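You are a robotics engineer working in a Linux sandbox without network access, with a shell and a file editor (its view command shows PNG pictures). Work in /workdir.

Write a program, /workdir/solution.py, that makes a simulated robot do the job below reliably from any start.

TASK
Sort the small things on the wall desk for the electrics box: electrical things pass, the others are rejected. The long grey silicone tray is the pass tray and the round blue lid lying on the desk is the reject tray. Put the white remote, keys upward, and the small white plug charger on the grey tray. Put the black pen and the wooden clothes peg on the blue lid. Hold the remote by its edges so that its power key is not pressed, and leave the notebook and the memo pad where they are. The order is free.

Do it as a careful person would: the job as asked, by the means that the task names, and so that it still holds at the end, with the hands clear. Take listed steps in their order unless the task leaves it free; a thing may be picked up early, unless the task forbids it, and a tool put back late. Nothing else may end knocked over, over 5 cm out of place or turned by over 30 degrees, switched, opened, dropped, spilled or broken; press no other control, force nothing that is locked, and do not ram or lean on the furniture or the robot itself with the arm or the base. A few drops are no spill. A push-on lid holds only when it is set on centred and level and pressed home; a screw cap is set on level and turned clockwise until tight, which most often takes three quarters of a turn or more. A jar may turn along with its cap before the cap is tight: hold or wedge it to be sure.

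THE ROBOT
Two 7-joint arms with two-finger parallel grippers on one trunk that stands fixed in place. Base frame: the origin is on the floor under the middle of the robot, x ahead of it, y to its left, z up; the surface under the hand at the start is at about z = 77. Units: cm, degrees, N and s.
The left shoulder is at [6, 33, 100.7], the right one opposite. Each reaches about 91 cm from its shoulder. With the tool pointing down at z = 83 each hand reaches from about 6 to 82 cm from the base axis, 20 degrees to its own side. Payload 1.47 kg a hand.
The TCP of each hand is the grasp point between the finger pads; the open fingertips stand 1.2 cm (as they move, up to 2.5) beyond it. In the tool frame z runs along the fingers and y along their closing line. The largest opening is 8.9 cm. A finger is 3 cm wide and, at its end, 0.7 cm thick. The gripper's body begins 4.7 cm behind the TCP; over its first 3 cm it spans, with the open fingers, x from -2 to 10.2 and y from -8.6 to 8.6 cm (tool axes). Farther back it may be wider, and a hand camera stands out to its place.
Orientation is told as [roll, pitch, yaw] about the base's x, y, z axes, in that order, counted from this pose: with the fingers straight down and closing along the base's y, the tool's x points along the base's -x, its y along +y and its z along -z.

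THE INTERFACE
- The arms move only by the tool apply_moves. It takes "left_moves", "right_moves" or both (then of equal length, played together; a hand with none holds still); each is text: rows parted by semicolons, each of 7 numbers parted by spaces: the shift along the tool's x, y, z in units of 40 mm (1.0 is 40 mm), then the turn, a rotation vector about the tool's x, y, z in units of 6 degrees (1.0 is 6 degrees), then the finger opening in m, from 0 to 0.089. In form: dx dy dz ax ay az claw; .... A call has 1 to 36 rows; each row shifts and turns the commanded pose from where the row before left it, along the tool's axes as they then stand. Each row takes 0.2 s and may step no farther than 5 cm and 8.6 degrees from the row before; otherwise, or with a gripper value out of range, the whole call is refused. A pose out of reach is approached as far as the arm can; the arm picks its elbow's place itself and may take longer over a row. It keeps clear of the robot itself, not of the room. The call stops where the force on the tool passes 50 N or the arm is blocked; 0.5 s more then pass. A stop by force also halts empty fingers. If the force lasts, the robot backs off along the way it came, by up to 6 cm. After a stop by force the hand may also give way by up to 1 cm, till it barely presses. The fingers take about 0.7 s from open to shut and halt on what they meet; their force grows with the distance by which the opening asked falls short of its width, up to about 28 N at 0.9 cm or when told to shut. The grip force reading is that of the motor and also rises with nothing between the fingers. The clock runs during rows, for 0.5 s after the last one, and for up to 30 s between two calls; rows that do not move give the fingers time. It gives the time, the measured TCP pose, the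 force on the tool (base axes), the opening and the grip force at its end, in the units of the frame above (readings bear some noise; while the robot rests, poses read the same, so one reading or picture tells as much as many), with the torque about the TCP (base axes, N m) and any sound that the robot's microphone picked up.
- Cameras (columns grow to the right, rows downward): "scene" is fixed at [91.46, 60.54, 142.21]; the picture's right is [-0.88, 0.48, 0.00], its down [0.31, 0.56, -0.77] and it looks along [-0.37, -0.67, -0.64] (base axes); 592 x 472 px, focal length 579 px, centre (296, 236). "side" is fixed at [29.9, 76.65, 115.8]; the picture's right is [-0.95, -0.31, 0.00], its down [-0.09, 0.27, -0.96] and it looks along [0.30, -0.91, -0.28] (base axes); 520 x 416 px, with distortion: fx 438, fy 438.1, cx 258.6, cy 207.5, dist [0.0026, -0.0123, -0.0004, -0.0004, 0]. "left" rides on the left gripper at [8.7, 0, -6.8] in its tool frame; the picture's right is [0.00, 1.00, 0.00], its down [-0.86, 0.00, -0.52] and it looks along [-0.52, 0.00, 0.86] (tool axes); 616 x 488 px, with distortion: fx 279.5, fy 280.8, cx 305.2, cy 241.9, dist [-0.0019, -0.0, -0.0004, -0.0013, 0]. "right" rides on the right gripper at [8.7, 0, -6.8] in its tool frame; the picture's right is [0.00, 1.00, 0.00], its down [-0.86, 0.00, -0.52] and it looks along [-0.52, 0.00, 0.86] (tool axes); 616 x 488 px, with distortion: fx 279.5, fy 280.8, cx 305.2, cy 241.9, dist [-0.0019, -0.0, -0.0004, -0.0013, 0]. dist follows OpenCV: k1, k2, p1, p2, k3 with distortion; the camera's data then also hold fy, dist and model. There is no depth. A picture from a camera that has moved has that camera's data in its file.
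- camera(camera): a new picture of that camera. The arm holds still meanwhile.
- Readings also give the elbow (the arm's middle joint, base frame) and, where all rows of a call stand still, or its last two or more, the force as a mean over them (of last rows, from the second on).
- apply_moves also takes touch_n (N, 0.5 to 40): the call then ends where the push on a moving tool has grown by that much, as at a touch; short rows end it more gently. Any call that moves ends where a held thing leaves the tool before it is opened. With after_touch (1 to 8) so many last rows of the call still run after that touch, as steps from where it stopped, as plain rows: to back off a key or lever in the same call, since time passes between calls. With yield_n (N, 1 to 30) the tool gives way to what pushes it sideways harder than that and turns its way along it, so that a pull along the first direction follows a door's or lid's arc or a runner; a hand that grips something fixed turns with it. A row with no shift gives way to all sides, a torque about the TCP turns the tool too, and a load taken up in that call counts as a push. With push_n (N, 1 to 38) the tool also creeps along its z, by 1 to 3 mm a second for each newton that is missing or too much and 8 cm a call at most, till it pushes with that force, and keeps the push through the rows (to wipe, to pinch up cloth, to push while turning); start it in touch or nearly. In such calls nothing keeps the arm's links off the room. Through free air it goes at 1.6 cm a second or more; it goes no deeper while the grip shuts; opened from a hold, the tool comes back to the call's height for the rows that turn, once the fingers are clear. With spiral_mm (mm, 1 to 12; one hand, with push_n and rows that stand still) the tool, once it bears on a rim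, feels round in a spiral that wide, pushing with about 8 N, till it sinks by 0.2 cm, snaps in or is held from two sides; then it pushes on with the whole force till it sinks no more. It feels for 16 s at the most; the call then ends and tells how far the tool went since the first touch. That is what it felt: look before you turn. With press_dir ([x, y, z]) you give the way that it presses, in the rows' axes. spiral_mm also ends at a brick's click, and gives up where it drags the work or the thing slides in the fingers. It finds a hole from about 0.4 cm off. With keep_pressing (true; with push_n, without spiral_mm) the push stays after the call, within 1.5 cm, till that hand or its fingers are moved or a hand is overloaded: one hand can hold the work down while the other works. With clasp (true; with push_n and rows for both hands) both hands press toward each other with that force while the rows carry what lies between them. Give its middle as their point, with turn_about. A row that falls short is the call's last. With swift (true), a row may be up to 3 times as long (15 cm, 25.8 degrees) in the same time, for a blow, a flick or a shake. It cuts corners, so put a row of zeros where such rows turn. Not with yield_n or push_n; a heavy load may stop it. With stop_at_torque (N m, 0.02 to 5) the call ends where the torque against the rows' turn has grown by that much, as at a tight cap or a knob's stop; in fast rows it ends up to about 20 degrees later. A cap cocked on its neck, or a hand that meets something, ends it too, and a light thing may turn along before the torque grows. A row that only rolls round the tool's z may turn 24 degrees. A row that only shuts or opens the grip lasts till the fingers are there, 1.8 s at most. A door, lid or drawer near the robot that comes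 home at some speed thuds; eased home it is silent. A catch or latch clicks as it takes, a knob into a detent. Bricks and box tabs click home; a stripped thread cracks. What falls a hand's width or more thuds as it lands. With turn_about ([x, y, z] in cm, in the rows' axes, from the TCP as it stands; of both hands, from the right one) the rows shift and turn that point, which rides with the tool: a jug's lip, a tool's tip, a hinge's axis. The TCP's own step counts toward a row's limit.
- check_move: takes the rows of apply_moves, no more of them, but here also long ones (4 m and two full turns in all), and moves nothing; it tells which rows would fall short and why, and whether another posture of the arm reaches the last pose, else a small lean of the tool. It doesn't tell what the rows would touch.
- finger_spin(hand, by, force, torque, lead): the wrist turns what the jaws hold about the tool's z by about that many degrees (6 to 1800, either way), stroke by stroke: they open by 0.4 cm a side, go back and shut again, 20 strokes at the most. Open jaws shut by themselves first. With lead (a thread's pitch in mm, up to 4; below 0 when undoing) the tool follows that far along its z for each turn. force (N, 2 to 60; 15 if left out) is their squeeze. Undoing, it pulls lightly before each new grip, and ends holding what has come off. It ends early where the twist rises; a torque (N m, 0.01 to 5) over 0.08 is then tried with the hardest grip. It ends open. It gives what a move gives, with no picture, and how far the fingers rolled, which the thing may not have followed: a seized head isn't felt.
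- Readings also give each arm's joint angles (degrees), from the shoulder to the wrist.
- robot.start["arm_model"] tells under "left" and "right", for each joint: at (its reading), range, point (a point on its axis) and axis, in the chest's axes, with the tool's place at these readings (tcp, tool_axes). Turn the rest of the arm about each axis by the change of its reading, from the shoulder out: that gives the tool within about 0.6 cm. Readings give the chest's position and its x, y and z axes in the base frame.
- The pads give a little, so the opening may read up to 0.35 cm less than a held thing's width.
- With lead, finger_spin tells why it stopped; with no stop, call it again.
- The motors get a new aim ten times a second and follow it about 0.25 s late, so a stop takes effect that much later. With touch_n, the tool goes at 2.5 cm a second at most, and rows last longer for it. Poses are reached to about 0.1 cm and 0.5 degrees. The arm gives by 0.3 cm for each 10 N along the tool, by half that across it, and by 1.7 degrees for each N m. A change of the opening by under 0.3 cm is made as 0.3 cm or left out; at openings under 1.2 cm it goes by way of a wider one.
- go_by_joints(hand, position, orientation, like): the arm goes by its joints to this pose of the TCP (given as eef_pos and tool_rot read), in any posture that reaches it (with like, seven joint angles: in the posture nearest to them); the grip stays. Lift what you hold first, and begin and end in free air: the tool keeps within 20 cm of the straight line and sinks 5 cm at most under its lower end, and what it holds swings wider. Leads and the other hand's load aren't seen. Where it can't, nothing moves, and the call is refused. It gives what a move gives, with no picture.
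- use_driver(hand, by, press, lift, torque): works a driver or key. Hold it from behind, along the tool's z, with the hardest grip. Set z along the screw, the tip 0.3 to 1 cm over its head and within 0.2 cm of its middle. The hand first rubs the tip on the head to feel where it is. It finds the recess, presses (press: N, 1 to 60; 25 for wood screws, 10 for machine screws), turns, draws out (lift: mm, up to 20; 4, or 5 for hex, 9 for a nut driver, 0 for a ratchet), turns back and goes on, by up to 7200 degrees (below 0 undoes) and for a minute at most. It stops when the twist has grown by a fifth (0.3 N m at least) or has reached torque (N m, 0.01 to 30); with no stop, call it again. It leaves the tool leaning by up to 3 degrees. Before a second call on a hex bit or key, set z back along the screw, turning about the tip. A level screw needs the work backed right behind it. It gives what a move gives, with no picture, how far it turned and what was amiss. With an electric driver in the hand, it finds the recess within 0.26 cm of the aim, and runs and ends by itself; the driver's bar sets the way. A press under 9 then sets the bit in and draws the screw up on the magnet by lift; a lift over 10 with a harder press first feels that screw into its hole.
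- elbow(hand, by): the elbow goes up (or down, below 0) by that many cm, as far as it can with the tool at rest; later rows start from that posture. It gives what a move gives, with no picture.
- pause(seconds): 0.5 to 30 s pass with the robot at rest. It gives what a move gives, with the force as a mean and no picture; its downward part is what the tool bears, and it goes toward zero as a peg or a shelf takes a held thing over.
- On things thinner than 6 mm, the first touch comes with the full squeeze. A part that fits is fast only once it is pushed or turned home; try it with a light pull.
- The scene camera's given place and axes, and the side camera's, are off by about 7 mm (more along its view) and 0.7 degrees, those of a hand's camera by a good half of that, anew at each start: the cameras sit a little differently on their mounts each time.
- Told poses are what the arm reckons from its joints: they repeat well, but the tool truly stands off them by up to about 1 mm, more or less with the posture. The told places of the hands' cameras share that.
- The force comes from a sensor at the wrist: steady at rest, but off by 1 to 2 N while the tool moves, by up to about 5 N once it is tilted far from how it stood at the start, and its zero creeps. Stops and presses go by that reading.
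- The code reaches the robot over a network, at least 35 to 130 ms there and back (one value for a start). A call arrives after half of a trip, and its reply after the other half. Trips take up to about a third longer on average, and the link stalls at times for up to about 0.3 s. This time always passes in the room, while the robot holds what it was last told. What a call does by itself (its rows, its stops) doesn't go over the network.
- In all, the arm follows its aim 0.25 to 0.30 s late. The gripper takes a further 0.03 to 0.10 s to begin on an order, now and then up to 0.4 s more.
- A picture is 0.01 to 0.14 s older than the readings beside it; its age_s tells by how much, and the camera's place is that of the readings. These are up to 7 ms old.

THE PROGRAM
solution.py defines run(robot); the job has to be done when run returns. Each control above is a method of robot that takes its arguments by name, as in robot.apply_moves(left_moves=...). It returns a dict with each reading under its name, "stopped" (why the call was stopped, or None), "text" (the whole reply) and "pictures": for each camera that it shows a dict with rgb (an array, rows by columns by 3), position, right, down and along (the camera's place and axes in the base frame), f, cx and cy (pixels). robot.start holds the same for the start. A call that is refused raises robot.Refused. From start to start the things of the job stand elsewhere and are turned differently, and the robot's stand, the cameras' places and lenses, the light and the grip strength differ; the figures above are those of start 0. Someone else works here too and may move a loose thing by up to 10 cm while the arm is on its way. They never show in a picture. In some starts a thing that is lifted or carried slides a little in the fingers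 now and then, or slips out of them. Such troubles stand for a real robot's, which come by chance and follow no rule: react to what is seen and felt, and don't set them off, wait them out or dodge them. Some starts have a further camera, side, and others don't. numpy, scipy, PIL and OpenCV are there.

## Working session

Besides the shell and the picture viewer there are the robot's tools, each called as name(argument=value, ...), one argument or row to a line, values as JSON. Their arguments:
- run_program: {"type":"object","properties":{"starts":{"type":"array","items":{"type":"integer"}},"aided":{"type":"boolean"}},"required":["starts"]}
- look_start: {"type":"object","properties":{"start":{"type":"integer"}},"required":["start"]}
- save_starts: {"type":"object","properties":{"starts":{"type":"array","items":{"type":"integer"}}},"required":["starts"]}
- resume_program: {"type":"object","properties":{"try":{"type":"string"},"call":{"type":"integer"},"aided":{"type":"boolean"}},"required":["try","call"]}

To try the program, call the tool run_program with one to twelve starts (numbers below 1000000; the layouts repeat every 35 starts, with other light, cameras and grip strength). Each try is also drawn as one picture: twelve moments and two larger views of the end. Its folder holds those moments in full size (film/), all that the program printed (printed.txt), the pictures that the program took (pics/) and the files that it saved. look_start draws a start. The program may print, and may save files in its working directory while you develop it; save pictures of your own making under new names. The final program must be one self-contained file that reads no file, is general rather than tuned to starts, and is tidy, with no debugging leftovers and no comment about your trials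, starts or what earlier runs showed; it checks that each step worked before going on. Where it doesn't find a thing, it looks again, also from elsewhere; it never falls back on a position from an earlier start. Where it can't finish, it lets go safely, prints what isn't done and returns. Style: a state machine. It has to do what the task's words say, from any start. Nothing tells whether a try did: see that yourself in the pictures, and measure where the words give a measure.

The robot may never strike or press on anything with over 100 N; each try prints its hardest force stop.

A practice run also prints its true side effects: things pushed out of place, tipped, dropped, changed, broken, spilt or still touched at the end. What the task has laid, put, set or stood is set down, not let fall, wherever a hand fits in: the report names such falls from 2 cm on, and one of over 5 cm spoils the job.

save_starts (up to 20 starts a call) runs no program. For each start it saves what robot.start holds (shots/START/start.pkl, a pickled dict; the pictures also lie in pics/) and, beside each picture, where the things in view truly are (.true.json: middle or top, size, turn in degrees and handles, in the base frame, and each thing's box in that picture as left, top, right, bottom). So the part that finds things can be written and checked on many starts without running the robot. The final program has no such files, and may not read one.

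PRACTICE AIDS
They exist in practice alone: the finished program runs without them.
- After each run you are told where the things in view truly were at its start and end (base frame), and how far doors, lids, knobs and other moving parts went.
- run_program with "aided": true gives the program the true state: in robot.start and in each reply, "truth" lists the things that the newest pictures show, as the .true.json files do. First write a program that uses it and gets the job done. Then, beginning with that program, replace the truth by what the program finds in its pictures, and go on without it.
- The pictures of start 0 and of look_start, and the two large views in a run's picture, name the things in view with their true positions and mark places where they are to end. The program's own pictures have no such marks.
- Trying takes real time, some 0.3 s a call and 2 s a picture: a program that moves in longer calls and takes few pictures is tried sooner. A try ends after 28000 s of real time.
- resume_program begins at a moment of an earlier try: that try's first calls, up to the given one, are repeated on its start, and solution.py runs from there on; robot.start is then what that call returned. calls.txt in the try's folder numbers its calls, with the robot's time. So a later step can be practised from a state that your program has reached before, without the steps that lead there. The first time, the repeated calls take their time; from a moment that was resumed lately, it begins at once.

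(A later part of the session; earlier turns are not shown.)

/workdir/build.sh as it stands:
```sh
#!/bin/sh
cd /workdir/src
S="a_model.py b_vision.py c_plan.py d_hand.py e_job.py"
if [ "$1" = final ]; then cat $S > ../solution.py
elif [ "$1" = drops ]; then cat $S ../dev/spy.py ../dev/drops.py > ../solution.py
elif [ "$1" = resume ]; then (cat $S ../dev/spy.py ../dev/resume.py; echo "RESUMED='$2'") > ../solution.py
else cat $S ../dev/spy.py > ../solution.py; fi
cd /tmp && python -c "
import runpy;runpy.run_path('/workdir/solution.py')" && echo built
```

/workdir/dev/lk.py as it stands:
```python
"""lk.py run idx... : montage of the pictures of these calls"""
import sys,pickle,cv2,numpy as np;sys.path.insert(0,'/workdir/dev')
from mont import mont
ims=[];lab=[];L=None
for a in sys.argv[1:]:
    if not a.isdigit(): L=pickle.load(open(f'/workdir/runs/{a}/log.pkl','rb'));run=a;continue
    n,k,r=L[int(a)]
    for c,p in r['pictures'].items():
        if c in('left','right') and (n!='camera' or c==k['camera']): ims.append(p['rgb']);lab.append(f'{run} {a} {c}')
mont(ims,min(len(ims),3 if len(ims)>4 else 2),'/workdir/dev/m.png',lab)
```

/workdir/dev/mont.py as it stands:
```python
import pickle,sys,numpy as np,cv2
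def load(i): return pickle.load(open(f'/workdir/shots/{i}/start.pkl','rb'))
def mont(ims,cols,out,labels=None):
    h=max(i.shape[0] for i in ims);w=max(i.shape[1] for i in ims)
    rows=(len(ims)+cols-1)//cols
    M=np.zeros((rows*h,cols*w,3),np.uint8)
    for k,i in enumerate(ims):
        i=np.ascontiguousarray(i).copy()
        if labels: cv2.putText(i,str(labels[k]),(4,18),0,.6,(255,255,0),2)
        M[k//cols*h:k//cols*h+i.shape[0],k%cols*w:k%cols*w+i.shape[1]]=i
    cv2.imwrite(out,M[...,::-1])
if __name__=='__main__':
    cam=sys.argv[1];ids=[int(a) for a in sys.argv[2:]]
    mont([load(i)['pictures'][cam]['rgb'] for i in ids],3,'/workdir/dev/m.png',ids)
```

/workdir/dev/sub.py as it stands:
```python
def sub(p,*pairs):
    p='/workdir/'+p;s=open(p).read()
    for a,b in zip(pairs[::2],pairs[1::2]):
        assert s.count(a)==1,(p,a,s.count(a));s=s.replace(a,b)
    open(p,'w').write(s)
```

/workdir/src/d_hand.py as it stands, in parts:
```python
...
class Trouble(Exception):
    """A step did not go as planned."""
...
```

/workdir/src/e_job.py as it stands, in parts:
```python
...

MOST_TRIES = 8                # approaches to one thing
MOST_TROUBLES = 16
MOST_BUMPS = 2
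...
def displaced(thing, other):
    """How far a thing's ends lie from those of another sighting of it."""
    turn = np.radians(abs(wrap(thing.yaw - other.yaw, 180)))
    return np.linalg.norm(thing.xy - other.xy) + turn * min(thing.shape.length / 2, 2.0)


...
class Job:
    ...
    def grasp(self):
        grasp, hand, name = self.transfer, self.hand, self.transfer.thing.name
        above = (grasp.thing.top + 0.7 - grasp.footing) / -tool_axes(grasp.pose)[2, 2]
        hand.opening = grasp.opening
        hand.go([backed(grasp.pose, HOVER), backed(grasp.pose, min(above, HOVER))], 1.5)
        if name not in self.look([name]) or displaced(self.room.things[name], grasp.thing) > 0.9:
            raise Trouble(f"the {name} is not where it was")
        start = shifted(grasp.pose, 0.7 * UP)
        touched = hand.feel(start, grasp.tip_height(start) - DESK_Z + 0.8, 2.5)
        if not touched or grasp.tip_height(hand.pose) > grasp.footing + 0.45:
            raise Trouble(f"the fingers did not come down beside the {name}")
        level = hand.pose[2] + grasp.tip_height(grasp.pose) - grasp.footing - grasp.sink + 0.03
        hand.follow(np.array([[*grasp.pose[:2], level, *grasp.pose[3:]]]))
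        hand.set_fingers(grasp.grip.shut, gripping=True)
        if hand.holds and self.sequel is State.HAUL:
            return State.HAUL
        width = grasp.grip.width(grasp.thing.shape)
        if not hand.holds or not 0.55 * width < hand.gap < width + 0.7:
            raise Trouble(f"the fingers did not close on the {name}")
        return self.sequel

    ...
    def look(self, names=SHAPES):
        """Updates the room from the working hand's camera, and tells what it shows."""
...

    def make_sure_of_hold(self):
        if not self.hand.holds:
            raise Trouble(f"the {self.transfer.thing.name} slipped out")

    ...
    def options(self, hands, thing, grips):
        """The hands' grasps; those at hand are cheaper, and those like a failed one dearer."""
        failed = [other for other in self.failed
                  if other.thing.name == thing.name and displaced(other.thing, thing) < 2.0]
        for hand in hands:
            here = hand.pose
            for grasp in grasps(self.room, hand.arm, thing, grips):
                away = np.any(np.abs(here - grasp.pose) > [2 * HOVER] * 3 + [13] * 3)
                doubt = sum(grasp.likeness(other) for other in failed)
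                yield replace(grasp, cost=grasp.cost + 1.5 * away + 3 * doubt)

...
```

View /workdir/dev/m.png

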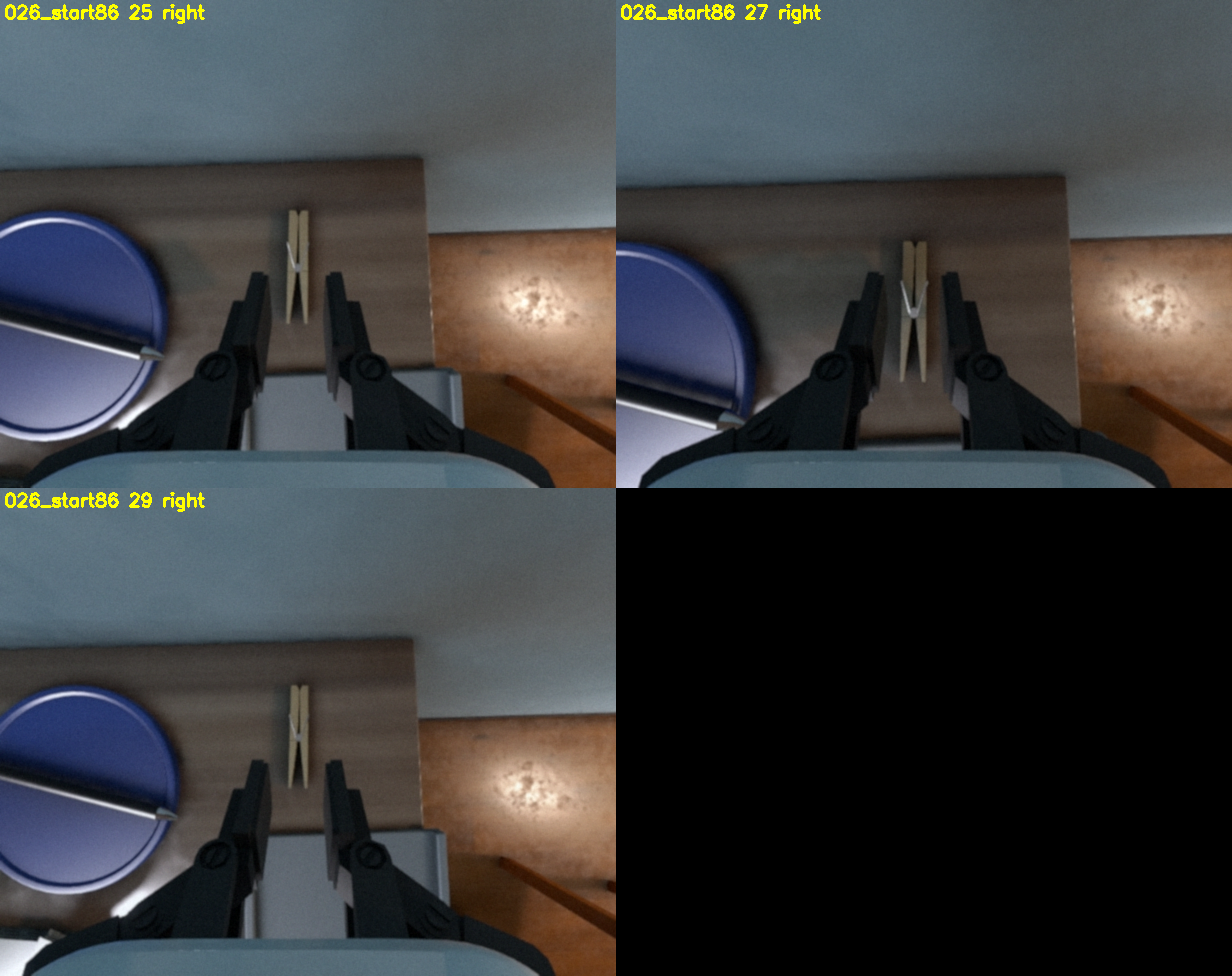

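```bash
cd /workdir; cat dev/replay.py; grep -c "GRASP$" runs/0[12]*/dbg.txt | awk -F: '{s+=$2} END{print s}'; grep -B1 "is not where it was" runs/0[12]*/dbg.txt | grep look | cut -c1-140
```

```text
"""Replays a logged run through the current sources (no robot); hooks print fits.
usage: replay.py run [call ...]"""
import sys,pickle,numpy as np
src=''.join(open(f'/workdir/src/{n}.py').read() for n in('a_model','b_vision','c_plan','d_hand','e_job'))
exec(src)
NAMES={'air conditioner remote':('remote',90),'silicone iron rest':('tray',90),'pen':('pen',-90),'blue tub lid':('lid',0),'clothes peg':('peg',0),'plug charger':('charger',0),'notebook':('notebook',90),'memo pad':('memo',90),'wet wipes tub':('tub',0)}
def tthing(t):
    n,dy=NAMES[t['name']];xy=np.array(t['centre'][:2]);yaw=t['yaw']+dy
    if n=='charger': xy=xy-.85*heading(yaw)
    if n=='peg' and t['tilt']<45: xy=xy+.38*heading(yaw+90)
    if n=='pen': xy=xy-.4*heading(yaw)
    return Thing(n,SHAPES.get(n,TUB),xy,t['foot_top_z'][0],yaw,t['tilt'])
class R: pass
def looks(run):
    """yields index,hand,view,truth(all known so far),listed,held,reply"""
    L=pickle.load(open(f'/workdir/runs/{run}/log.pkl','rb'));r=R();r.start=L[0][2]
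    H={h:Hand(r,h) for h in HANDS};T={}
    for i,(n,k,rep) in enumerate(L):
        if 'left_eef_pos' in rep:
            for h in H.values(): h.readings=rep
        if n in('start','camera'):
            now={NAMES[t['name']][0]:tthing(t) for t in rep.get('truth',[]) if t['name'] in NAMES};T.update(now)
            for c in (HANDS if n=='start' else [c for c in [k['camera']] if c in HANDS]):
                yield i,H[c],H[c].view(rep),dict(T),now,float(H[c].read('grip_force'))>5,rep
def show(f,t=None):
    s='%s xy %s yaw %.0f out %.2f faint %.2f marks %.2f shown %.2f whole %d merit %.2f'%(f.thing.name,f.thing.xy.round(1),f.thing.yaw,f.outline,f.faintest,f.marks,f.shown,f.whole,f.merit)
    if t: s+=' err (%.1f %.1f %.0f)'%(*t.local(f.thing.xy),wrap(f.thing.yaw-t.yaw,180))
    return s
def setup(run):
    room=Room();sight=Sight(room);first=[]
    for i,h,v,T,now,held,rep in looks(run):
        if i==0:
            first.append((h.name,v))
            if len(first)==2:
                sight.orient([v for _,v in first]+[View(p) for c,p in rep['pictures'].items() if c not in HANDS])
                for c,v in first: sight.take_bearings(c,v)
            continue
        room.things.update({n:replace(t,error=.4) for n,t in T.items()})
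        sight.take_bearings(h.name,v);v.desk_colour=sight.desk_colour(h.name)
        yield i,h,v,T,now,held,rep,room,sight
if __name__=='__main__':
    run,name=sys.argv[1:3];calls=[int(a) for a in sys.argv[3:]];prev={}
    for i,h,v,T,now,held,rep,room,sight in setup(run):
        if i in calls:
            f=Finder(v,room,name,SHAPES[name]);k=prev.get(name,T[name])
            print(i,'at known:',show(f.fit(np.array([*k.xy,k.z,k.yaw])),T[name]))
            xy=v.desk_points(room.wall,1.3*f.reach)
            for fit in sorted([f.fit(p) for p in f.seeds(xy[v.grain(xy)<FINE_ENOUGH])],key=lambda f:-f.merit)[:4]: print('   ',show(fit,T[name]),fit.convinces(False))
        prev=T
415
runs/010_start13/dbg.txt-  look 25 right peg(0.2 -0.6 10) BAD | sought | cpu 0.2
runs/010_start13/dbg.txt-  look 31 right  | sought | cpu 0.2
runs/010_start8/dbg.txt-  look 43 left  | sought | cpu 0.2
runs/010_start9/dbg.txt-  look 74 right  | sought | cpu 0.2
runs/010_start9/dbg.txt-  look 81 left  | sought | cpu 0.2
runs/012_start35/dbg.txt-  look 49 right  | sought | cpu 0.2
runs/012_start36/dbg.txt-  look 25 right pen(0.6 0.3 -6) | sought | cpu 0.3
runs/013_start35/dbg.txt-  look 25 right pen(-0.2 0.5 0) | sought | cpu 0.1
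runs/013_start37/dbg.txt-  look 134 left charger MOVED(3.1)(-0.2 0.6 71) BAD | sought | cpu 0.3
runs/013_start39/dbg.txt-  look 137 left charger* MOVED(3.6)(0.2 0.8 -103) BAD | sought | cpu 0.3
runs/013_start40/dbg.txt-  look 104 left remote(-0.7 0.4 177) | sought | cpu 0.2
runs/013_start41/dbg.txt-  look 142 left remote(-0.7 0.3 176) | sought | cpu 0.2
runs/016_start45/dbg.txt-  look 70 left charger MOVED(3.7)(-0.1 0.5 -91) BAD | sought | cpu 0.1
runs/017_start76/dbg.txt-  look 43 left  | sought | cpu 0.2
runs/019_start52/dbg.txt-  look 45 left  | sought | cpu 0.2
runs/019_start54/dbg.txt-  look 25 right  | sought | cpu 0.1
runs/019_start72/dbg.txt-  look 27 right  | sought | cpu 0.1
runs/023_start79/dbg.txt-  look 37 right  | sought | cpu 0.1
runs/024_start6/dbg.txt-  look 103 left charger MOVED(1.6)(-0.2 -1.0 -169) BAD | sought | cpu 0.2
runs/025_start81/dbg.txt-  look 24 left pen(-0.5 0.4 1) | sought | cpu 0.2
runs/025_start81/dbg.txt-  look 124 left  | sought | cpu 0.2
runs/025_start81/dbg.txt-  look 159 left charger*(0.1 -0.6 11) BAD | sought | cpu 0.3
runs/025_start81/dbg.txt-  look 165 left  | sought | cpu 0.3
runs/025_start81/dbg.txt-  look 171 left charger* MOVED(3.9)(0.8 1.0 93) BAD | sought | cpu 0.3
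runs/025_start81/dbg.txt-  look 178 right charger* MOVED(3.6)(0.6 0.8 -74) BAD | sought | cpu 0.3
runs/025_start83/dbg.txt-  look 79 left  | sought | cpu 0.2
runs/026_start105/dbg.txt-  look 42 left  | sought | cpu 0.2
runs/026_start86/dbg.txt-  look 27 right  | sought | cpu 0.1
```

```bash
cd /workdir/dev; for a in "026_start86 peg 27" "019_start54 peg 25" "019_start72 peg 27" "023_start79 peg 37" "025_start81 charger 157 159 163 165 171 178" "024_start6 charger 103"; do echo "== $a"; python replay.py $a | cut -c1-150 | awk 'NR%5==1||NR%5==2'; done; python lk.py 025_start81 157 159 165 171
```

```text
== 026_start86 peg 27
27 at known: peg xy [ 69.1 -28.2] yaw -49 out 0.52 faint 0.13 marks 0.58 shown 0.84 whole 1 merit 1.02 err (0.2 -0.1 -1)
    peg xy [ 70.5 -27.4] yaw 106 out 0.62 faint 0.39 marks 0.18 shown 0.44 whole 0 merit 0.91 err (0.5 1.4 -26) False
== 019_start54 peg 25
25 at known: peg xy [ 63.4 -20.3] yaw 56 out 0.62 faint 0.21 marks 0.05 shown 0.72 whole 0 merit 0.85 err (0.0 -0.5 9)
    peg xy [ 63.  -19.9] yaw 47 out 0.66 faint 0.29 marks 0.85 shown 1.00 whole 1 merit 1.38 err (-0.0 0.0 -0) True
== 019_start72 peg 27
27 at known: peg xy [ 63.5 -24.4] yaw 20 out 0.63 faint 0.29 marks 0.72 shown 0.91 whole 1 merit 1.25 err (0.3 -0.1 -1)
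    peg xy [ 62.5 -24.8] yaw 125 out 0.71 faint 1.00 marks 0.05 shown 0.12 whole 0 merit 1.06 err (-0.8 -0.2 -76) False
== 023_start79 peg 37
37 at known: peg xy [ 57.5 -23.6] yaw 267 out 0.68 faint 0.41 marks 0.16 shown 0.75 whole 1 merit 1.03 err (0.4 0.5 -10)
    peg xy [ 57.9 -23.3] yaw 97 out 0.77 faint 0.42 marks 0.86 shown 0.97 whole 1 merit 1.52 err (0.6 0.0 -0) True
== 025_start81 charger 157 159 163 165 171 178
157 at known: charger xy [65.9 15.3] yaw 25 out 0.80 faint 0.68 marks 0.19 shown 1.00 whole 1 merit 1.30 err (0.1 0.1 -2)
    charger xy [65.9 15.3] yaw 24 out 0.80 faint 0.68 marks 0.19 shown 1.00 whole 1 merit 1.30 err (0.1 0.1 -3) True
159 at known: charger xy [65.3 14. ] yaw 45 out 0.34 faint -0.04 marks 0.11 shown 0.94 whole 1 merit 0.57 err (-1.0 -0.7 18)
    charger xy [65.5 12.6] yaw 15 out 0.49 faint 0.35 marks 0.18 shown 0.62 whole 0 merit 0.81 err (-1.4 -2.1 -12) False
163 at known: charger xy [65.9 15.3] yaw 28 out 0.81 faint 0.65 marks 0.68 shown 1.00 whole 1 merit 1.54 err (0.1 0.1 1)
    charger xy [65.9 15.3] yaw 28 out 0.81 faint 0.65 marks 0.68 shown 1.00 whole 1 merit 1.54 err (0.1 0.1 1) True
165 at known: charger xy [65.8 15.3] yaw 28 out 0.49 faint -0.06 marks 0.55 shown 1.00 whole 1 merit 0.94 err (0.1 0.2 1)
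    charger xy [65.8 15.3] yaw 27 out 0.50 faint -0.05 marks 0.54 shown 1.00 whole 1 merit 0.95 err (0.0 0.2 0) False
171 at known: charger xy [65.9 15.1] yaw 32 out 0.56 faint 0.37 marks 0.25 shown 1.00 whole 1 merit 1.00 err (0.1 -0.0 5)
    charger xy [66.3 12.3] yaw 289 out 0.77 faint 0.64 marks 0.08 shown 0.75 whole 1 merit 1.16 err (-0.9 -2.8 82) False
178 at known: charger xy [65.7 15.1] yaw 28 out 0.44 faint -0.24 marks 0.69 shown 1.00 whole 1 merit 0.91 err (-0.2 0.1 1)
    charger xy [59.6  9.8] yaw 295 out 0.58 faint 0.57 marks 0.06 shown 0.44 whole 0 merit 0.87 err (-8.0 -1.9 88) False
== 024_start6 charger 103
103 at known: charger xy [70.7 41.3] yaw 132 out 0.62 faint -0.05 marks 0.17 shown 0.84 whole 1 merit 0.86 err (-0.2 -0.6 11)
    charger xy [71.  41.4] yaw 318 out 0.64 faint 0.49 marks 0.45 shown 0.81 whole 0 merit 1.17 err (-0.2 -0.9 17) False
```

View /workdir/dev/m.png

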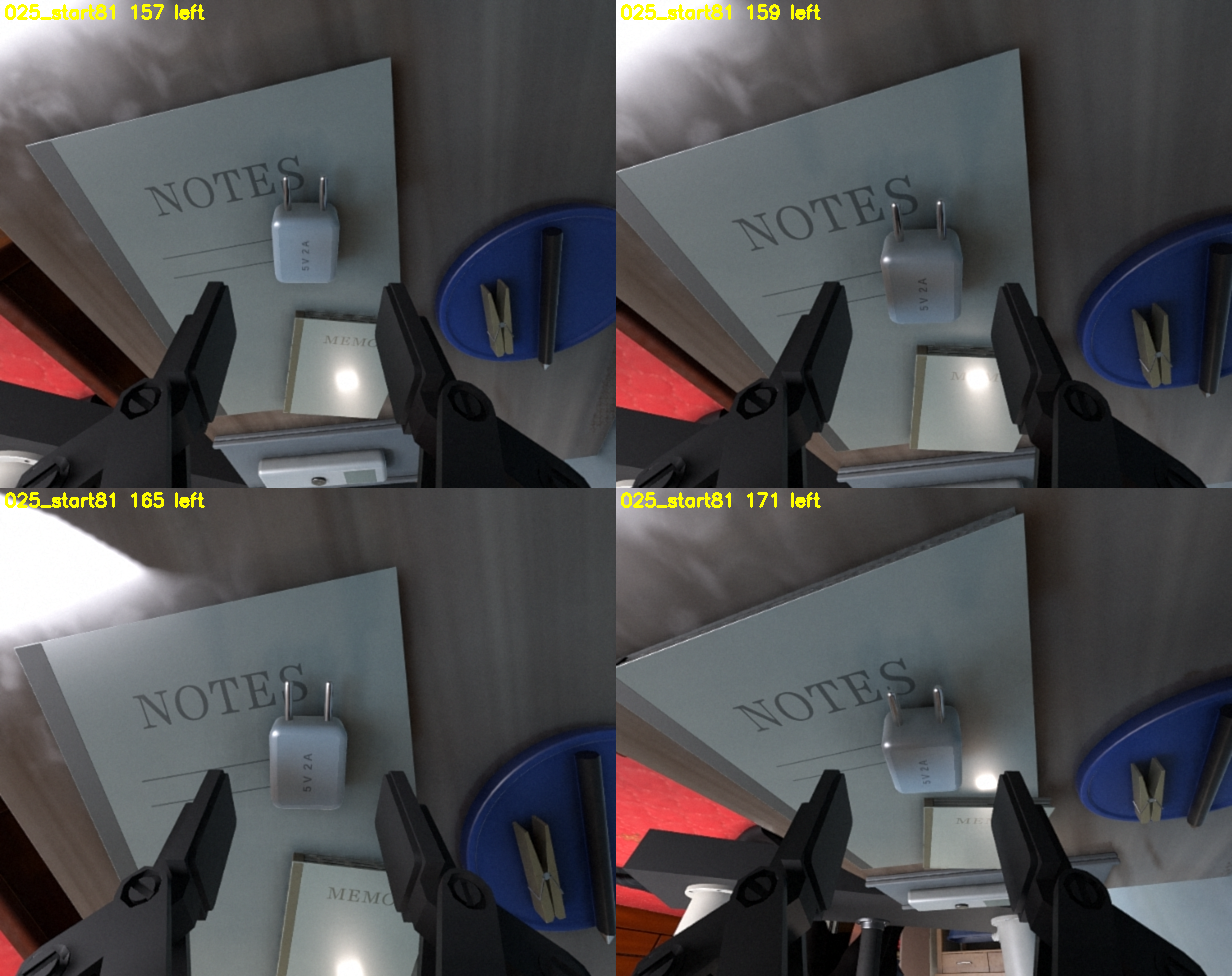

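```bash
cd /workdir; python - <<'E'
import sys; sys.path.insert(0,'dev')
from sub import sub
sub('src/e_job.py',"""        if name not in self.look([name]) or displaced(self.room.things[name], grasp.thing) > 0.9:
            raise Trouble(f"the {name} is not where it was")
""","""        # A thing in the hand's shadow may never show from so near; then touch alone must tell.
        if len(self.failures(grasp.thing)) < 2 and not self.still_there(grasp.thing):
            raise Trouble(f"the {name} is not where it was")
""","""        failed = [other for other in self.failed
                  if other.thing.name == thing.name and displaced(other.thing, thing) < 2.0]
        for hand in hands:
""","""        failed = self.failures(thing)
        for hand in hands:
""","""    def make_sure_of_hold(self):
""",'''    def still_there(self, thing):
        seen = self.look([thing.name])
        return bool(seen) and displaced(self.room.things[thing.name], thing) < 0.9

    def failures(self, thing):
        """The grasps that have failed on a thing where it now lies."""
        return [grasp for grasp in self.failed
                if grasp.thing.name == thing.name and displaced(grasp.thing, thing) < 2.0]

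    def make_sure_of_hold(self):
''',"MOST_TRIES = 8  ","MOST_TRIES = 10 ","MOST_TROUBLES = 16","MOST_TROUBLES = 20")
E
sh build.sh; sed -n '/^def displaced/,/^def apart/p' src/e_job.py
```

```text
built
def displaced(thing, other):
    """How far a thing's ends lie from those of another sighting of it."""
    turn = np.radians(abs(wrap(thing.yaw - other.yaw, 180)))
    return np.linalg.norm(thing.xy - other.xy) + turn * min(thing.shape.length / 2, 2.0)


def apart(pose, other):
```

run_program(
  starts=[110,111,112,113,114,115,116,117,118,119],
  aided=true,
)

```text
start 110: the program ran to its end; ended at 187 s after 85 calls; force stops 0; side effects: none; picture: runs/027_start110/film.png
truly, at the start (base frame, cm): air conditioner remote middle [65.5, 14.3, 79.1], turned -45.0 degrees; silicone iron rest middle [52.3, -7.1, 77.6], turned 45.0 degrees; pen middle [72.8, 14.0, 78.7], turned -55.0 degrees; blue tub lid middle [78.8, -6.8, 77.5], turned -45.0 degrees; clothes peg middle [63.1, -27.5, 77.5], turned -139.0 degrees; plug charger middle [81.7, 40.4, 78.2], turned 79.0 degrees; memo pad middle [65.5, 2.3, 78.6], turned -69.0 degrees; peg jaw middle [63.2, -28.3, 77.5], turned to -0.0 degrees (shut 0.0, open 15.0); power key middle [65.1, 13.9, 80.2], slid to -0.0 (shut 0.0, open 0.2); notebook middle [69.2, 10.6, 77.6], turned -51.0 degrees; right desk drawer middle [66.3, 6.4, 68.0], slid to 0.0 (shut 0.0, open 28.0)
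truly, at the end (base frame, cm): air conditioner remote middle [50.7, -5.3, 78.5], turned -134.0 degrees; silicone iron rest middle [52.3, -7.1, 77.6], turned 45.0 degrees; pen middle [78.6, -7.3, 78.4], turned -50.0 degrees; blue tub lid middle [78.8, -6.8, 77.5], turned -45.0 degrees; clothes peg middle [76.5, -4.1, 78.4], turned -138.0 degrees; plug charger middle [59.9, -13.2, 78.8], turned 46.0 degrees; power key middle [50.3, -4.9, 79.6], slid to -0.0 (shut 0.0, open 0.2); memo pad middle [65.5, 2.3, 78.6], turned -69.0 degrees; notebook middle [69.2, 10.6, 77.6], turned -51.0 degrees; peg jaw middle [76.6, -4.9, 78.4], turned to -0.0 degrees (shut 0.0, open 15.0); right desk drawer middle [66.3, 6.4, 68.0], slid to 0.0 (shut 0.0, open 28.0)
truly, parts that move: peg jaw turns from 0 (shut) to 15 (open) degrees: -0 at the start, -0 to -0 on the way, -0 at the end; power key slides from 0 (shut) to 2 (open) mm: -0 at the start, -0 to -0 on the way, -0 at the end; right desk drawer slides from 0 (shut) to 280 (open) mm: 0 at the start, 0 to 0 on the way, 0 at the end; left desk drawer slides from 0 (shut) to 280 (open) mm: 0 at the start, 0 to 0 on the way, 0 at the end
Trouble in CARRY: the left hand was stopped in row 8 (left hand): the held thing left the tool

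start 111: the program ran to its end; ended at 180 s after 83 calls; force stops 0; side effects: none; picture: runs/027_start111/film.png
truly, at the start (base frame, cm): air conditioner remote middle [56.6, 26.6, 79.1], turned -45.0 degrees; silicone iron rest middle [43.3, 5.2, 77.6], turned 45.0 degrees; pen middle [63.9, 26.3, 78.7], turned -55.0 degrees; blue tub lid middle [69.9, 5.5, 77.5], turned -45.0 degrees; clothes peg middle [58.4, -15.5, 77.5], turned -66.0 degrees; plug charger middle [91.1, 37.6, 78.2], turned 125.0 degrees; power key middle [56.2, 26.3, 80.2], slid to -0.0 (shut 0.0, open 0.2); memo pad middle [56.6, 14.6, 78.6], turned -69.0 degrees; notebook middle [60.2, 22.9, 77.6], turned -51.0 degrees; peg jaw middle [59.3, -15.7, 77.5], turned to -0.0 degrees (shut 0.0, open 15.0); right desk drawer middle [55.6, 17.1, 68.0], slid to 0.0 (shut 0.0, open 28.0)
truly, at the end (base frame, cm): air conditioner remote middle [41.2, 7.8, 78.5], turned -135.0 degrees; silicone iron rest middle [43.3, 5.2, 77.6], turned 45.0 degrees; pen middle [69.4, 5.1, 78.4], turned -60.0 degrees; blue tub lid middle [69.9, 5.5, 77.5], turned -45.0 degrees; clothes peg middle [68.2, 8.5, 78.4], turned -139.0 degrees; plug charger middle [49.0, -1.6, 78.8], turned -136.0 degrees; power key middle [40.8, 8.2, 79.6], slid to -0.0 (shut 0.0, open 0.2); memo pad middle [56.6, 14.6, 78.6], turned -69.0 degrees; notebook middle [60.2, 22.9, 77.6], turned -51.0 degrees; peg jaw middle [68.3, 7.7, 78.4], turned to -0.0 degrees (shut 0.0, open 15.0); right desk drawer middle [55.6, 17.1, 68.0], slid to 0.0 (shut 0.0, open 28.0)
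truly, parts that move: power key slides from 0 (shut) to 2 (open) mm: -0 at the start, -0 to -0 on the way, -0 at the end; peg jaw turns from 0 (shut) to 15 (open) degrees: -0 at the start, -0 to -0 on the way, -0 at the end; right desk drawer slides from 0 (shut) to 280 (open) mm: 0 at the start, 0 to 0 on the way, 0 at the end; left desk drawer slides from 0 (shut) to 280 (open) mm: 0 at the start, 0 to 0 on the way, 0 at the end

start 112: the program ran to its end; ended at 165 s after 72 calls; force stops 0; side effects: none; picture: runs/027_start112/film.png
truly, at the start (base frame, cm): air conditioner remote middle [58.7, 14.6, 79.1], turned -45.0 degrees; silicone iron rest middle [42.1, -10.0, 77.6], turned 45.0 degrees; pen middle [66.0, 14.3, 78.7], turned -55.0 degrees; blue tub lid middle [72.0, -6.5, 77.5], turned -45.0 degrees; clothes peg middle [62.7, -19.7, 77.5], turned -150.0 degrees; plug charger middle [85.4, 28.0, 78.2], turned -36.0 degrees; power key middle [58.3, 14.2, 80.2], slid to -0.0 (shut 0.0, open 0.2); notebook middle [62.4, 10.9, 77.6], turned -51.0 degrees; memo pad middle [58.7, 2.6, 78.6], turned -69.0 degrees; peg jaw middle [62.6, -20.6, 77.5], turned to -0.0 degrees (shut 0.0, open 15.0)
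truly, at the end (base frame, cm): air conditioner remote middle [40.0, -7.2, 78.5], turned -135.0 degrees; silicone iron rest middle [42.1, -10.0, 77.6], turned 45.0 degrees; pen middle [71.4, -6.8, 78.4], turned -60.0 degrees; blue tub lid middle [72.0, -6.5, 77.5], turned -45.0 degrees; clothes peg middle [73.5, -9.3, 78.4], turned -150.0 degrees; plug charger middle [48.1, -16.6, 78.8], turned -134.0 degrees; power key middle [39.7, -6.9, 79.6], slid to -0.0 (shut 0.0, open 0.2); memo pad middle [58.7, 2.6, 78.6], turned -69.0 degrees; notebook middle [62.4, 10.9, 77.6], turned -51.0 degrees; peg jaw middle [73.5, -10.2, 78.4], turned to -0.0 degrees (shut 0.0, open 15.0); right desk drawer middle [59.2, 6.5, 68.0], slid to 0.0 (shut 0.0, open 28.0)
truly, parts that move: power key slides from 0 (shut) to 2 (open) mm: -0 at the start, -0 to -0 on the way, -0 at the end; peg jaw turns from 0 (shut) to 15 (open) degrees: -0 at the start, -0 to -0 on the way, -0 at the end; right desk drawer slides from 0 (shut) to 280 (open) mm: 0 at the start, 0 to 0 on the way, 0 at the end; left desk drawer slides from 0 (shut) to 280 (open) mm: 0 at the start, 0 to 0 on the way, 0 at the end

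start 113: the program ran to its end; ended at 196 s after 87 calls; force stops 0; side effects: none; picture: runs/027_start113/film.png
truly, at the start (base frame, cm): air conditioner remote middle [57.3, 11.3, 79.1], turned -45.0 degrees; silicone iron rest middle [44.1, -10.1, 77.6], turned 45.0 degrees; pen middle [64.6, 11.1, 78.7], turned -55.0 degrees; blue tub lid middle [70.6, -9.7, 77.5], turned -45.0 degrees; clothes peg middle [59.8, -30.1, 77.5], turned -73.0 degrees; plug charger middle [86.5, 27.6, 78.2], turned -88.0 degrees; power key middle [56.9, 11.0, 80.2], slid to -0.0 (shut 0.0, open 0.2); notebook middle [60.9, 7.7, 77.6], turned -51.0 degrees; memo pad middle [57.3, -0.7, 78.6], turned -69.0 degrees; peg jaw middle [60.6, -30.3, 77.5], turned to -0.0 degrees (shut 0.0, open 15.0); right desk drawer middle [62.7, 2.9, 68.0], slid to 0.0 (shut 0.0, open 28.0)
truly, at the end (base frame, cm): air conditioner remote middle [41.9, -7.8, 78.5], turned -135.0 degrees; silicone iron rest middle [44.1, -10.1, 77.6], turned 45.0 degrees; pen middle [70.3, -10.2, 78.4], turned -60.0 degrees; blue tub lid middle [70.6, -9.7, 77.5], turned -45.0 degrees; clothes peg middle [68.9, -6.5, 78.4], turned -150.0 degrees; plug charger middle [51.0, -18.1, 78.8], turned -135.0 degrees; power key middle [41.6, -7.4, 79.6], slid to -0.0 (shut 0.0, open 0.2); memo pad middle [57.3, -0.7, 78.6], turned -69.0 degrees; notebook middle [60.9, 7.7, 77.6], turned -51.0 degrees; peg jaw middle [68.8, -7.4, 78.4], turned to -0.0 degrees (shut 0.0, open 15.0); right desk drawer middle [62.7, 2.9, 68.0], slid to 0.0 (shut 0.0, open 28.0)
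truly, parts that move: power key slides from 0 (shut) to 2 (open) mm: -0 at the start, -0 to -0 on the way, -0 at the end; peg jaw turns from 0 (shut) to 15 (open) degrees: -0 at the start, -0 to -0 on the way, -0 at the end; right desk drawer slides from 0 (shut) to 280 (open) mm: 0 at the start, 0 to 0 on the way, 0 at the end; left desk drawer slides from 0 (shut) to 280 (open) mm: 0 at the start, 0 to 0 on the way, 0 at the end

start 114: the program ran to its end; ended at 171 s after 76 calls; force stops 0; side effects: none; picture: runs/027_start114/film.png
truly, at the start (base frame, cm): air conditioner remote middle [58.1, 17.6, 79.1], turned -45.0 degrees; silicone iron rest middle [44.9, -3.9, 77.6], turned 45.0 degrees; pen middle [65.5, 17.3, 78.7], turned -55.0 degrees; blue tub lid middle [71.4, -3.5, 77.5], turned -45.0 degrees; clothes peg middle [58.4, -23.8, 77.5], turned 97.0 degrees; plug charger middle [76.1, 34.9, 78.2], turned 2.0 degrees; power key middle [57.8, 17.2, 80.2], slid to -0.0 (shut 0.0, open 0.2); notebook middle [61.8, 13.9, 77.6], turned -51.0 degrees; memo pad middle [58.1, 5.5, 78.6], turned -69.0 degrees; peg jaw middle [57.6, -23.4, 77.5], turned to -0.0 degrees (shut 0.0, open 15.0); right desk drawer middle [62.7, 10.0, 68.0], slid to 0.0 (shut 0.0, open 28.0)
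truly, at the end (base frame, cm): air conditioner remote middle [42.8, -1.5, 78.5], turned -134.0 degrees; silicone iron rest middle [44.9, -3.9, 77.6], turned 45.0 degrees; pen middle [71.0, -3.5, 78.4], turned -100.0 degrees; blue tub lid middle [71.4, -3.5, 77.5], turned -45.0 degrees; clothes peg middle [72.2, 0.3, 78.4], turned 170.0 degrees; plug charger middle [52.0, -9.6, 78.8], turned 45.0 degrees; power key middle [42.5, -1.1, 79.6], slid to -0.0 (shut 0.0, open 0.2); memo pad middle [58.1, 5.5, 78.6], turned -69.0 degrees; notebook middle [61.8, 13.9, 77.6], turned -51.0 degrees; peg jaw middle [71.6, -0.4, 78.4], turned to -0.0 degrees (shut 0.0, open 15.0); right desk drawer middle [62.7, 10.0, 68.0], slid to 0.0 (shut 0.0, open 28.0)
truly, parts that move: power key slides from 0 (shut) to 2 (open) mm: -0 at the start, -0 to -0 on the way, -0 at the end; peg jaw turns from 0 (shut) to 15 (open) degrees: -0 at the start, -0 to -0 on the way, -0 at the end; right desk drawer slides from 0 (shut) to 280 (open) mm: 0 at the start, 0 to 0 on the way, 0 at the end; left desk drawer slides from 0 (shut) to 280 (open) mm: 0 at the start, 0 to 0 on the way, 0 at the end

start 115: the program ran to its end; ended at 169 s after 72 calls; force stops 0; side effects: none; picture: runs/027_start115/film.png
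truly, at the start (base frame, cm): air conditioner remote middle [57.6, 11.0, 79.1], turned -45.0 degrees; silicone iron rest middle [44.4, -10.4, 77.6], turned 45.0 degrees; pen middle [65.0, 10.7, 78.7], turned -55.0 degrees; blue tub lid middle [70.9, -10.1, 77.5], turned -45.0 degrees; clothes peg middle [65.6, -28.5, 77.5], turned -114.0 degrees; plug charger middle [73.5, 24.4, 78.2], turned 100.0 degrees; peg jaw middle [66.1, -29.3, 77.5], turned to -0.0 degrees (shut 0.0, open 15.0); memo pad middle [57.6, -1.0, 78.6], turned -69.0 degrees; power key middle [57.3, 10.6, 80.2], slid to -0.0 (shut 0.0, open 0.2); notebook middle [61.3, 7.3, 77.6], turned -51.0 degrees; right desk drawer middle [62.7, 2.9, 68.0], slid to 0.0 (shut 0.0, open 28.0)
truly, at the end (base frame, cm): air conditioner remote middle [42.4, -7.9, 78.5], turned -135.0 degrees; silicone iron rest middle [44.4, -10.4, 77.6], turned 45.0 degrees; pen middle [70.7, -10.3, 78.4], turned -60.0 degrees; blue tub lid middle [71.0, -10.1, 77.5], turned -45.0 degrees; clothes peg middle [69.2, -7.4, 78.4], turned 31.0 degrees; plug charger middle [51.7, -16.0, 78.8], turned 45.0 degrees; power key middle [42.1, -7.6, 79.6], slid to -0.0 (shut 0.0, open 0.2); memo pad middle [57.6, -1.0, 78.6], turned -69.0 degrees; notebook middle [61.3, 7.3, 77.6], turned -51.0 degrees; peg jaw middle [69.2, -6.5, 78.4], turned to -0.0 degrees (shut 0.0, open 15.0)
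truly, parts that move: peg jaw turns from 0 (shut) to 15 (open) degrees: -0 at the start, -0 to -0 on the way, -0 at the end; power key slides from 0 (shut) to 2 (open) mm: -0 at the start, -0 to -0 on the way, -0 at the end; right desk drawer slides from 0 (shut) to 280 (open) mm: 0 at the start, 0 to 0 on the way, 0 at the end

start 116: the program ran to its end; ended at 267 s after 135 calls; force stops 0; side effects: none; picture: runs/027_start116/film.png
truly, at the start (base frame, cm): air conditioner remote middle [55.4, 18.4, 79.1], turned -45.0 degrees; silicone iron rest middle [40.1, -4.0, 77.6], turned -141.0 degrees; pen middle [62.8, 18.1, 78.7], turned -55.0 degrees; blue tub lid middle [68.7, -2.7, 77.5], turned -45.0 degrees; clothes peg middle [61.2, -11.2, 77.5], turned -83.0 degrees; plug charger middle [85.7, 44.8, 78.2], turned 2.0 degrees; power key middle [55.1, 18.0, 80.2], slid to -0.0 (shut 0.0, open 0.2); notebook middle [59.1, 14.7, 77.6], turned -51.0 degrees; memo pad middle [55.4, 6.4, 78.6], turned -69.0 degrees; peg jaw middle [62.0, -11.6, 77.5], turned to -0.0 degrees (shut 0.0, open 15.0); right desk drawer middle [55.6, 10.0, 68.0], slid to 0.0 (shut 0.0, open 28.0)
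truly, at the end (base frame, cm): air conditioner remote middle [38.5, -2.2, 78.5], turned 38.0 degrees; silicone iron rest middle [40.1, -4.0, 77.6], turned -141.0 degrees; pen middle [68.7, -2.8, 78.4], turned -91.0 degrees; blue tub lid middle [68.7, -2.7, 77.5], turned -45.0 degrees; clothes peg middle [68.7, 1.0, 78.4], turned 180.0 degrees; plug charger middle [80.2, 45.1, 78.2], turned 7.0 degrees; wet wipes tub middle [102.3, 28.6, 83.8], turned -137.0 degrees; left desk drawer middle [96.3, 50.6, 68.0], slid to 0.0 (shut 0.0, open 28.0); notebook middle [59.1, 14.7, 77.6], turned -51.0 degrees; power key middle [38.8, -2.5, 79.6], slid to -0.0 (shut 0.0, open 0.2); memo pad middle [55.4, 6.4, 78.6], turned -69.0 degrees
truly, parts that move: power key slides from 0 (shut) to 2 (open) mm: -0 at the start, -0 to -0 on the way, -0 at the end; peg jaw turns from 0 (shut) to 15 (open) degrees: -0 at the start, -0 to -0 on the way, -0 at the end; right desk drawer slides from 0 (shut) to 280 (open) mm: 0 at the start, 0 to 0 on the way, 0 at the end; left desk drawer slides from 0 (shut) to 280 (open) mm: 0 at the start, 0 to 0 on the way, 0 at the end
Trouble in GRASP: the fingers did not come down beside the charger
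Trouble in GRASP: the fingers did not come down beside the charger
Trouble in GRASP: the fingers did not come down beside the charger
Trouble in GRASP: the fingers did not come down beside the charger
Trouble in GRASP: the fingers did not come down beside the charger
Trouble in GRASP: the fingers did not come down beside the charger
Trouble in GRASP: the fingers did not come down beside the charger
Trouble in GRASP: the fingers did not come down beside the charger
Trouble in GRASP: the fingers did not come down beside the charger
Not done: the charger is not on the tray.

start 117: the program ran to its end; ended at 168 s after 72 calls; force stops 0; side effects: none; picture: runs/027_start117/film.png
truly, at the start (base frame, cm): air conditioner remote middle [60.9, 7.7, 79.1], turned -45.0 degrees; silicone iron rest middle [47.7, -13.8, 77.6], turned 45.0 degrees; pen middle [68.3, 7.4, 78.7], turned -55.0 degrees; blue tub lid middle [74.3, -13.4, 77.5], turned -45.0 degrees; clothes peg middle [58.5, -28.5, 77.5], turned 41.0 degrees; plug charger middle [78.9, 23.8, 78.2], turned 79.0 degrees; power key middle [60.6, 7.3, 80.2], slid to -0.0 (shut 0.0, open 0.2); notebook middle [64.6, 4.0, 77.6], turned -51.0 degrees; memo pad middle [61.0, -4.4, 78.6], turned -69.0 degrees; peg jaw middle [58.4, -27.7, 77.5], turned to -0.0 degrees (shut 0.0, open 15.0); right desk drawer middle [66.3, -0.6, 68.0], slid to 0.0 (shut 0.0, open 28.0)
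truly, at the end (base frame, cm): air conditioner remote middle [45.7, -11.6, 78.5], turned -135.0 degrees; silicone iron rest middle [47.7, -13.8, 77.6], turned 45.0 degrees; pen middle [73.9, -13.9, 78.4], turned -60.0 degrees; blue tub lid middle [74.2, -13.4, 77.5], turned -45.0 degrees; clothes peg middle [72.4, -10.9, 78.4], turned 29.0 degrees; plug charger middle [56.4, -20.6, 78.8], turned 45.0 degrees; power key middle [45.3, -11.3, 79.6], slid to -0.0 (shut 0.0, open 0.2); memo pad middle [61.0, -4.4, 78.6], turned -69.0 degrees; notebook middle [64.6, 4.0, 77.6], turned -51.0 degrees; peg jaw middle [72.4, -10.0, 78.4], turned to -0.0 degrees (shut 0.0, open 15.0); right desk drawer middle [66.3, -0.6, 68.0], slid to 0.0 (shut 0.0, open 28.0)
truly, parts that move: power key slides from 0 (shut) to 2 (open) mm: -0 at the start, -0 to -0 on the way, -0 at the end; peg jaw turns from 0 (shut) to 15 (open) degrees: -0 at the start, -0 to -0 on the way, -0 at the end; right desk drawer slides from 0 (shut) to 280 (open) mm: 0 at the start, 0 to 0 on the way, 0 at the end; left desk drawer slides from 0 (shut) to 280 (open) mm: 0 at the start, 0 to 0 on the way, 0 at the end

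start 118: the program ran to its end; ended at 197 s after 87 calls; force stops 0; side effects: none; picture: runs/027_start118/film.png
truly, at the start (base frame, cm): air conditioner remote middle [65.5, 7.3, 79.1], turned -45.0 degrees; silicone iron rest middle [52.3, -14.1, 77.6], turned 45.0 degrees; pen middle [72.9, 7.0, 78.7], turned -55.0 degrees; blue tub lid middle [78.8, -13.8, 77.5], turned -45.0 degrees; clothes peg middle [70.7, -27.2, 77.5], turned -82.0 degrees; plug charger middle [89.9, 27.1, 78.2], turned 44.0 degrees; power key middle [65.2, 7.0, 80.2], slid to -0.0 (shut 0.0, open 0.2); memo pad middle [65.6, -4.7, 78.6], turned -69.0 degrees; notebook middle [69.2, 3.6, 77.6], turned -51.0 degrees; peg jaw middle [71.5, -27.5, 77.5], turned to -0.0 degrees (shut 0.0, open 15.0)
truly, at the end (base frame, cm): air conditioner remote middle [50.4, -11.8, 78.5], turned -135.0 degrees; silicone iron rest middle [52.3, -14.1, 77.6], turned 45.0 degrees; pen middle [78.2, -13.7, 78.4], turned -50.0 degrees; blue tub lid middle [78.6, -13.5, 77.5], turned -45.0 degrees; clothes peg middle [76.1, -10.6, 78.4], turned -139.0 degrees; plug charger middle [59.8, -21.2, 78.8], turned -45.0 degrees; power key middle [50.1, -11.5, 79.6], slid to -0.0 (shut 0.0, open 0.2); memo pad middle [65.6, -4.7, 78.6], turned -69.0 degrees; notebook middle [69.2, 3.6, 77.6], turned -51.0 degrees; peg jaw middle [76.3, -11.5, 78.4], turned to -0.0 degrees (shut 0.0, open 15.0); right desk drawer middle [66.3, -0.6, 68.0], slid to 0.0 (shut 0.0, open 28.0)
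truly, parts that move: power key slides from 0 (shut) to 2 (open) mm: -0 at the start, -0 to -0 on the way, -0 at the end; peg jaw turns from 0 (shut) to 15 (open) degrees: -0 at the start, -0 to -0 on the way, -0 at the end; right desk drawer slides from 0 (shut) to 280 (open) mm: 0 at the start, 0 to 0 on the way, 0 at the end; left desk drawer slides from 0 (shut) to 280 (open) mm: 0 at the start, 0 to 0 on the way, 0 at the end

start 119: the program ran to its end; ended at 209 s after 90 calls; force stops 0; side effects: none; picture: runs/027_start119/film.png
truly, at the start (base frame, cm): air conditioner remote middle [62.2, 6.5, 79.1], turned -45.0 degrees; silicone iron rest middle [48.9, -15.0, 77.6], turned 45.0 degrees; pen middle [69.5, 6.2, 78.7], turned -55.0 degrees; blue tub lid middle [75.4, -14.6, 77.5], turned -45.0 degrees; clothes peg middle [66.9, -26.1, 77.5], turned -8.0 degrees; plug charger middle [88.4, 8.9, 78.2], turned 109.0 degrees; power key middle [61.8, 6.1, 80.2], slid to -0.0 (shut 0.0, open 0.2); peg jaw middle [67.5, -25.5, 77.5], turned to -0.0 degrees (shut 0.0, open 15.0); memo pad middle [62.2, -5.6, 78.6], turned -69.0 degrees; notebook middle [65.8, 2.8, 77.6], turned -51.0 degrees; right desk drawer middle [62.7, 2.9, 68.0], slid to 0.0 (shut 0.0, open 28.0)
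truly, at the end (base frame, cm): air conditioner remote middle [46.9, -12.5, 78.5], turned -134.0 degrees; silicone iron rest middle [48.9, -15.0, 77.6], turned 45.0 degrees; pen middle [74.8, -14.5, 78.4], turned -80.0 degrees; blue tub lid middle [75.5, -14.5, 77.5], turned -45.0 degrees; clothes peg middle [74.8, -11.3, 78.4], turned 20.0 degrees; plug charger middle [56.5, -20.4, 78.8], turned 45.0 degrees; power key middle [46.5, -12.2, 79.6], slid to -0.0 (shut 0.0, open 0.2); memo pad middle [62.2, -5.6, 78.6], turned -69.0 degrees; notebook middle [65.8, 2.8, 77.6], turned -51.0 degrees; peg jaw middle [75.0, -10.4, 78.4], turned to -0.0 degrees (shut 0.0, open 15.0)
truly, parts that move: power key slides from 0 (shut) to 2 (open) mm: -0 at the start, -0 to -0 on the way, -0 at the end; peg jaw turns from 0 (shut) to 15 (open) degrees: -0 at the start, -0 to -0 on the way, -0 at the end; right desk drawer slides from 0 (shut) to 280 (open) mm: 0 at the start, 0 to 0 on the way, 0 at the end
```

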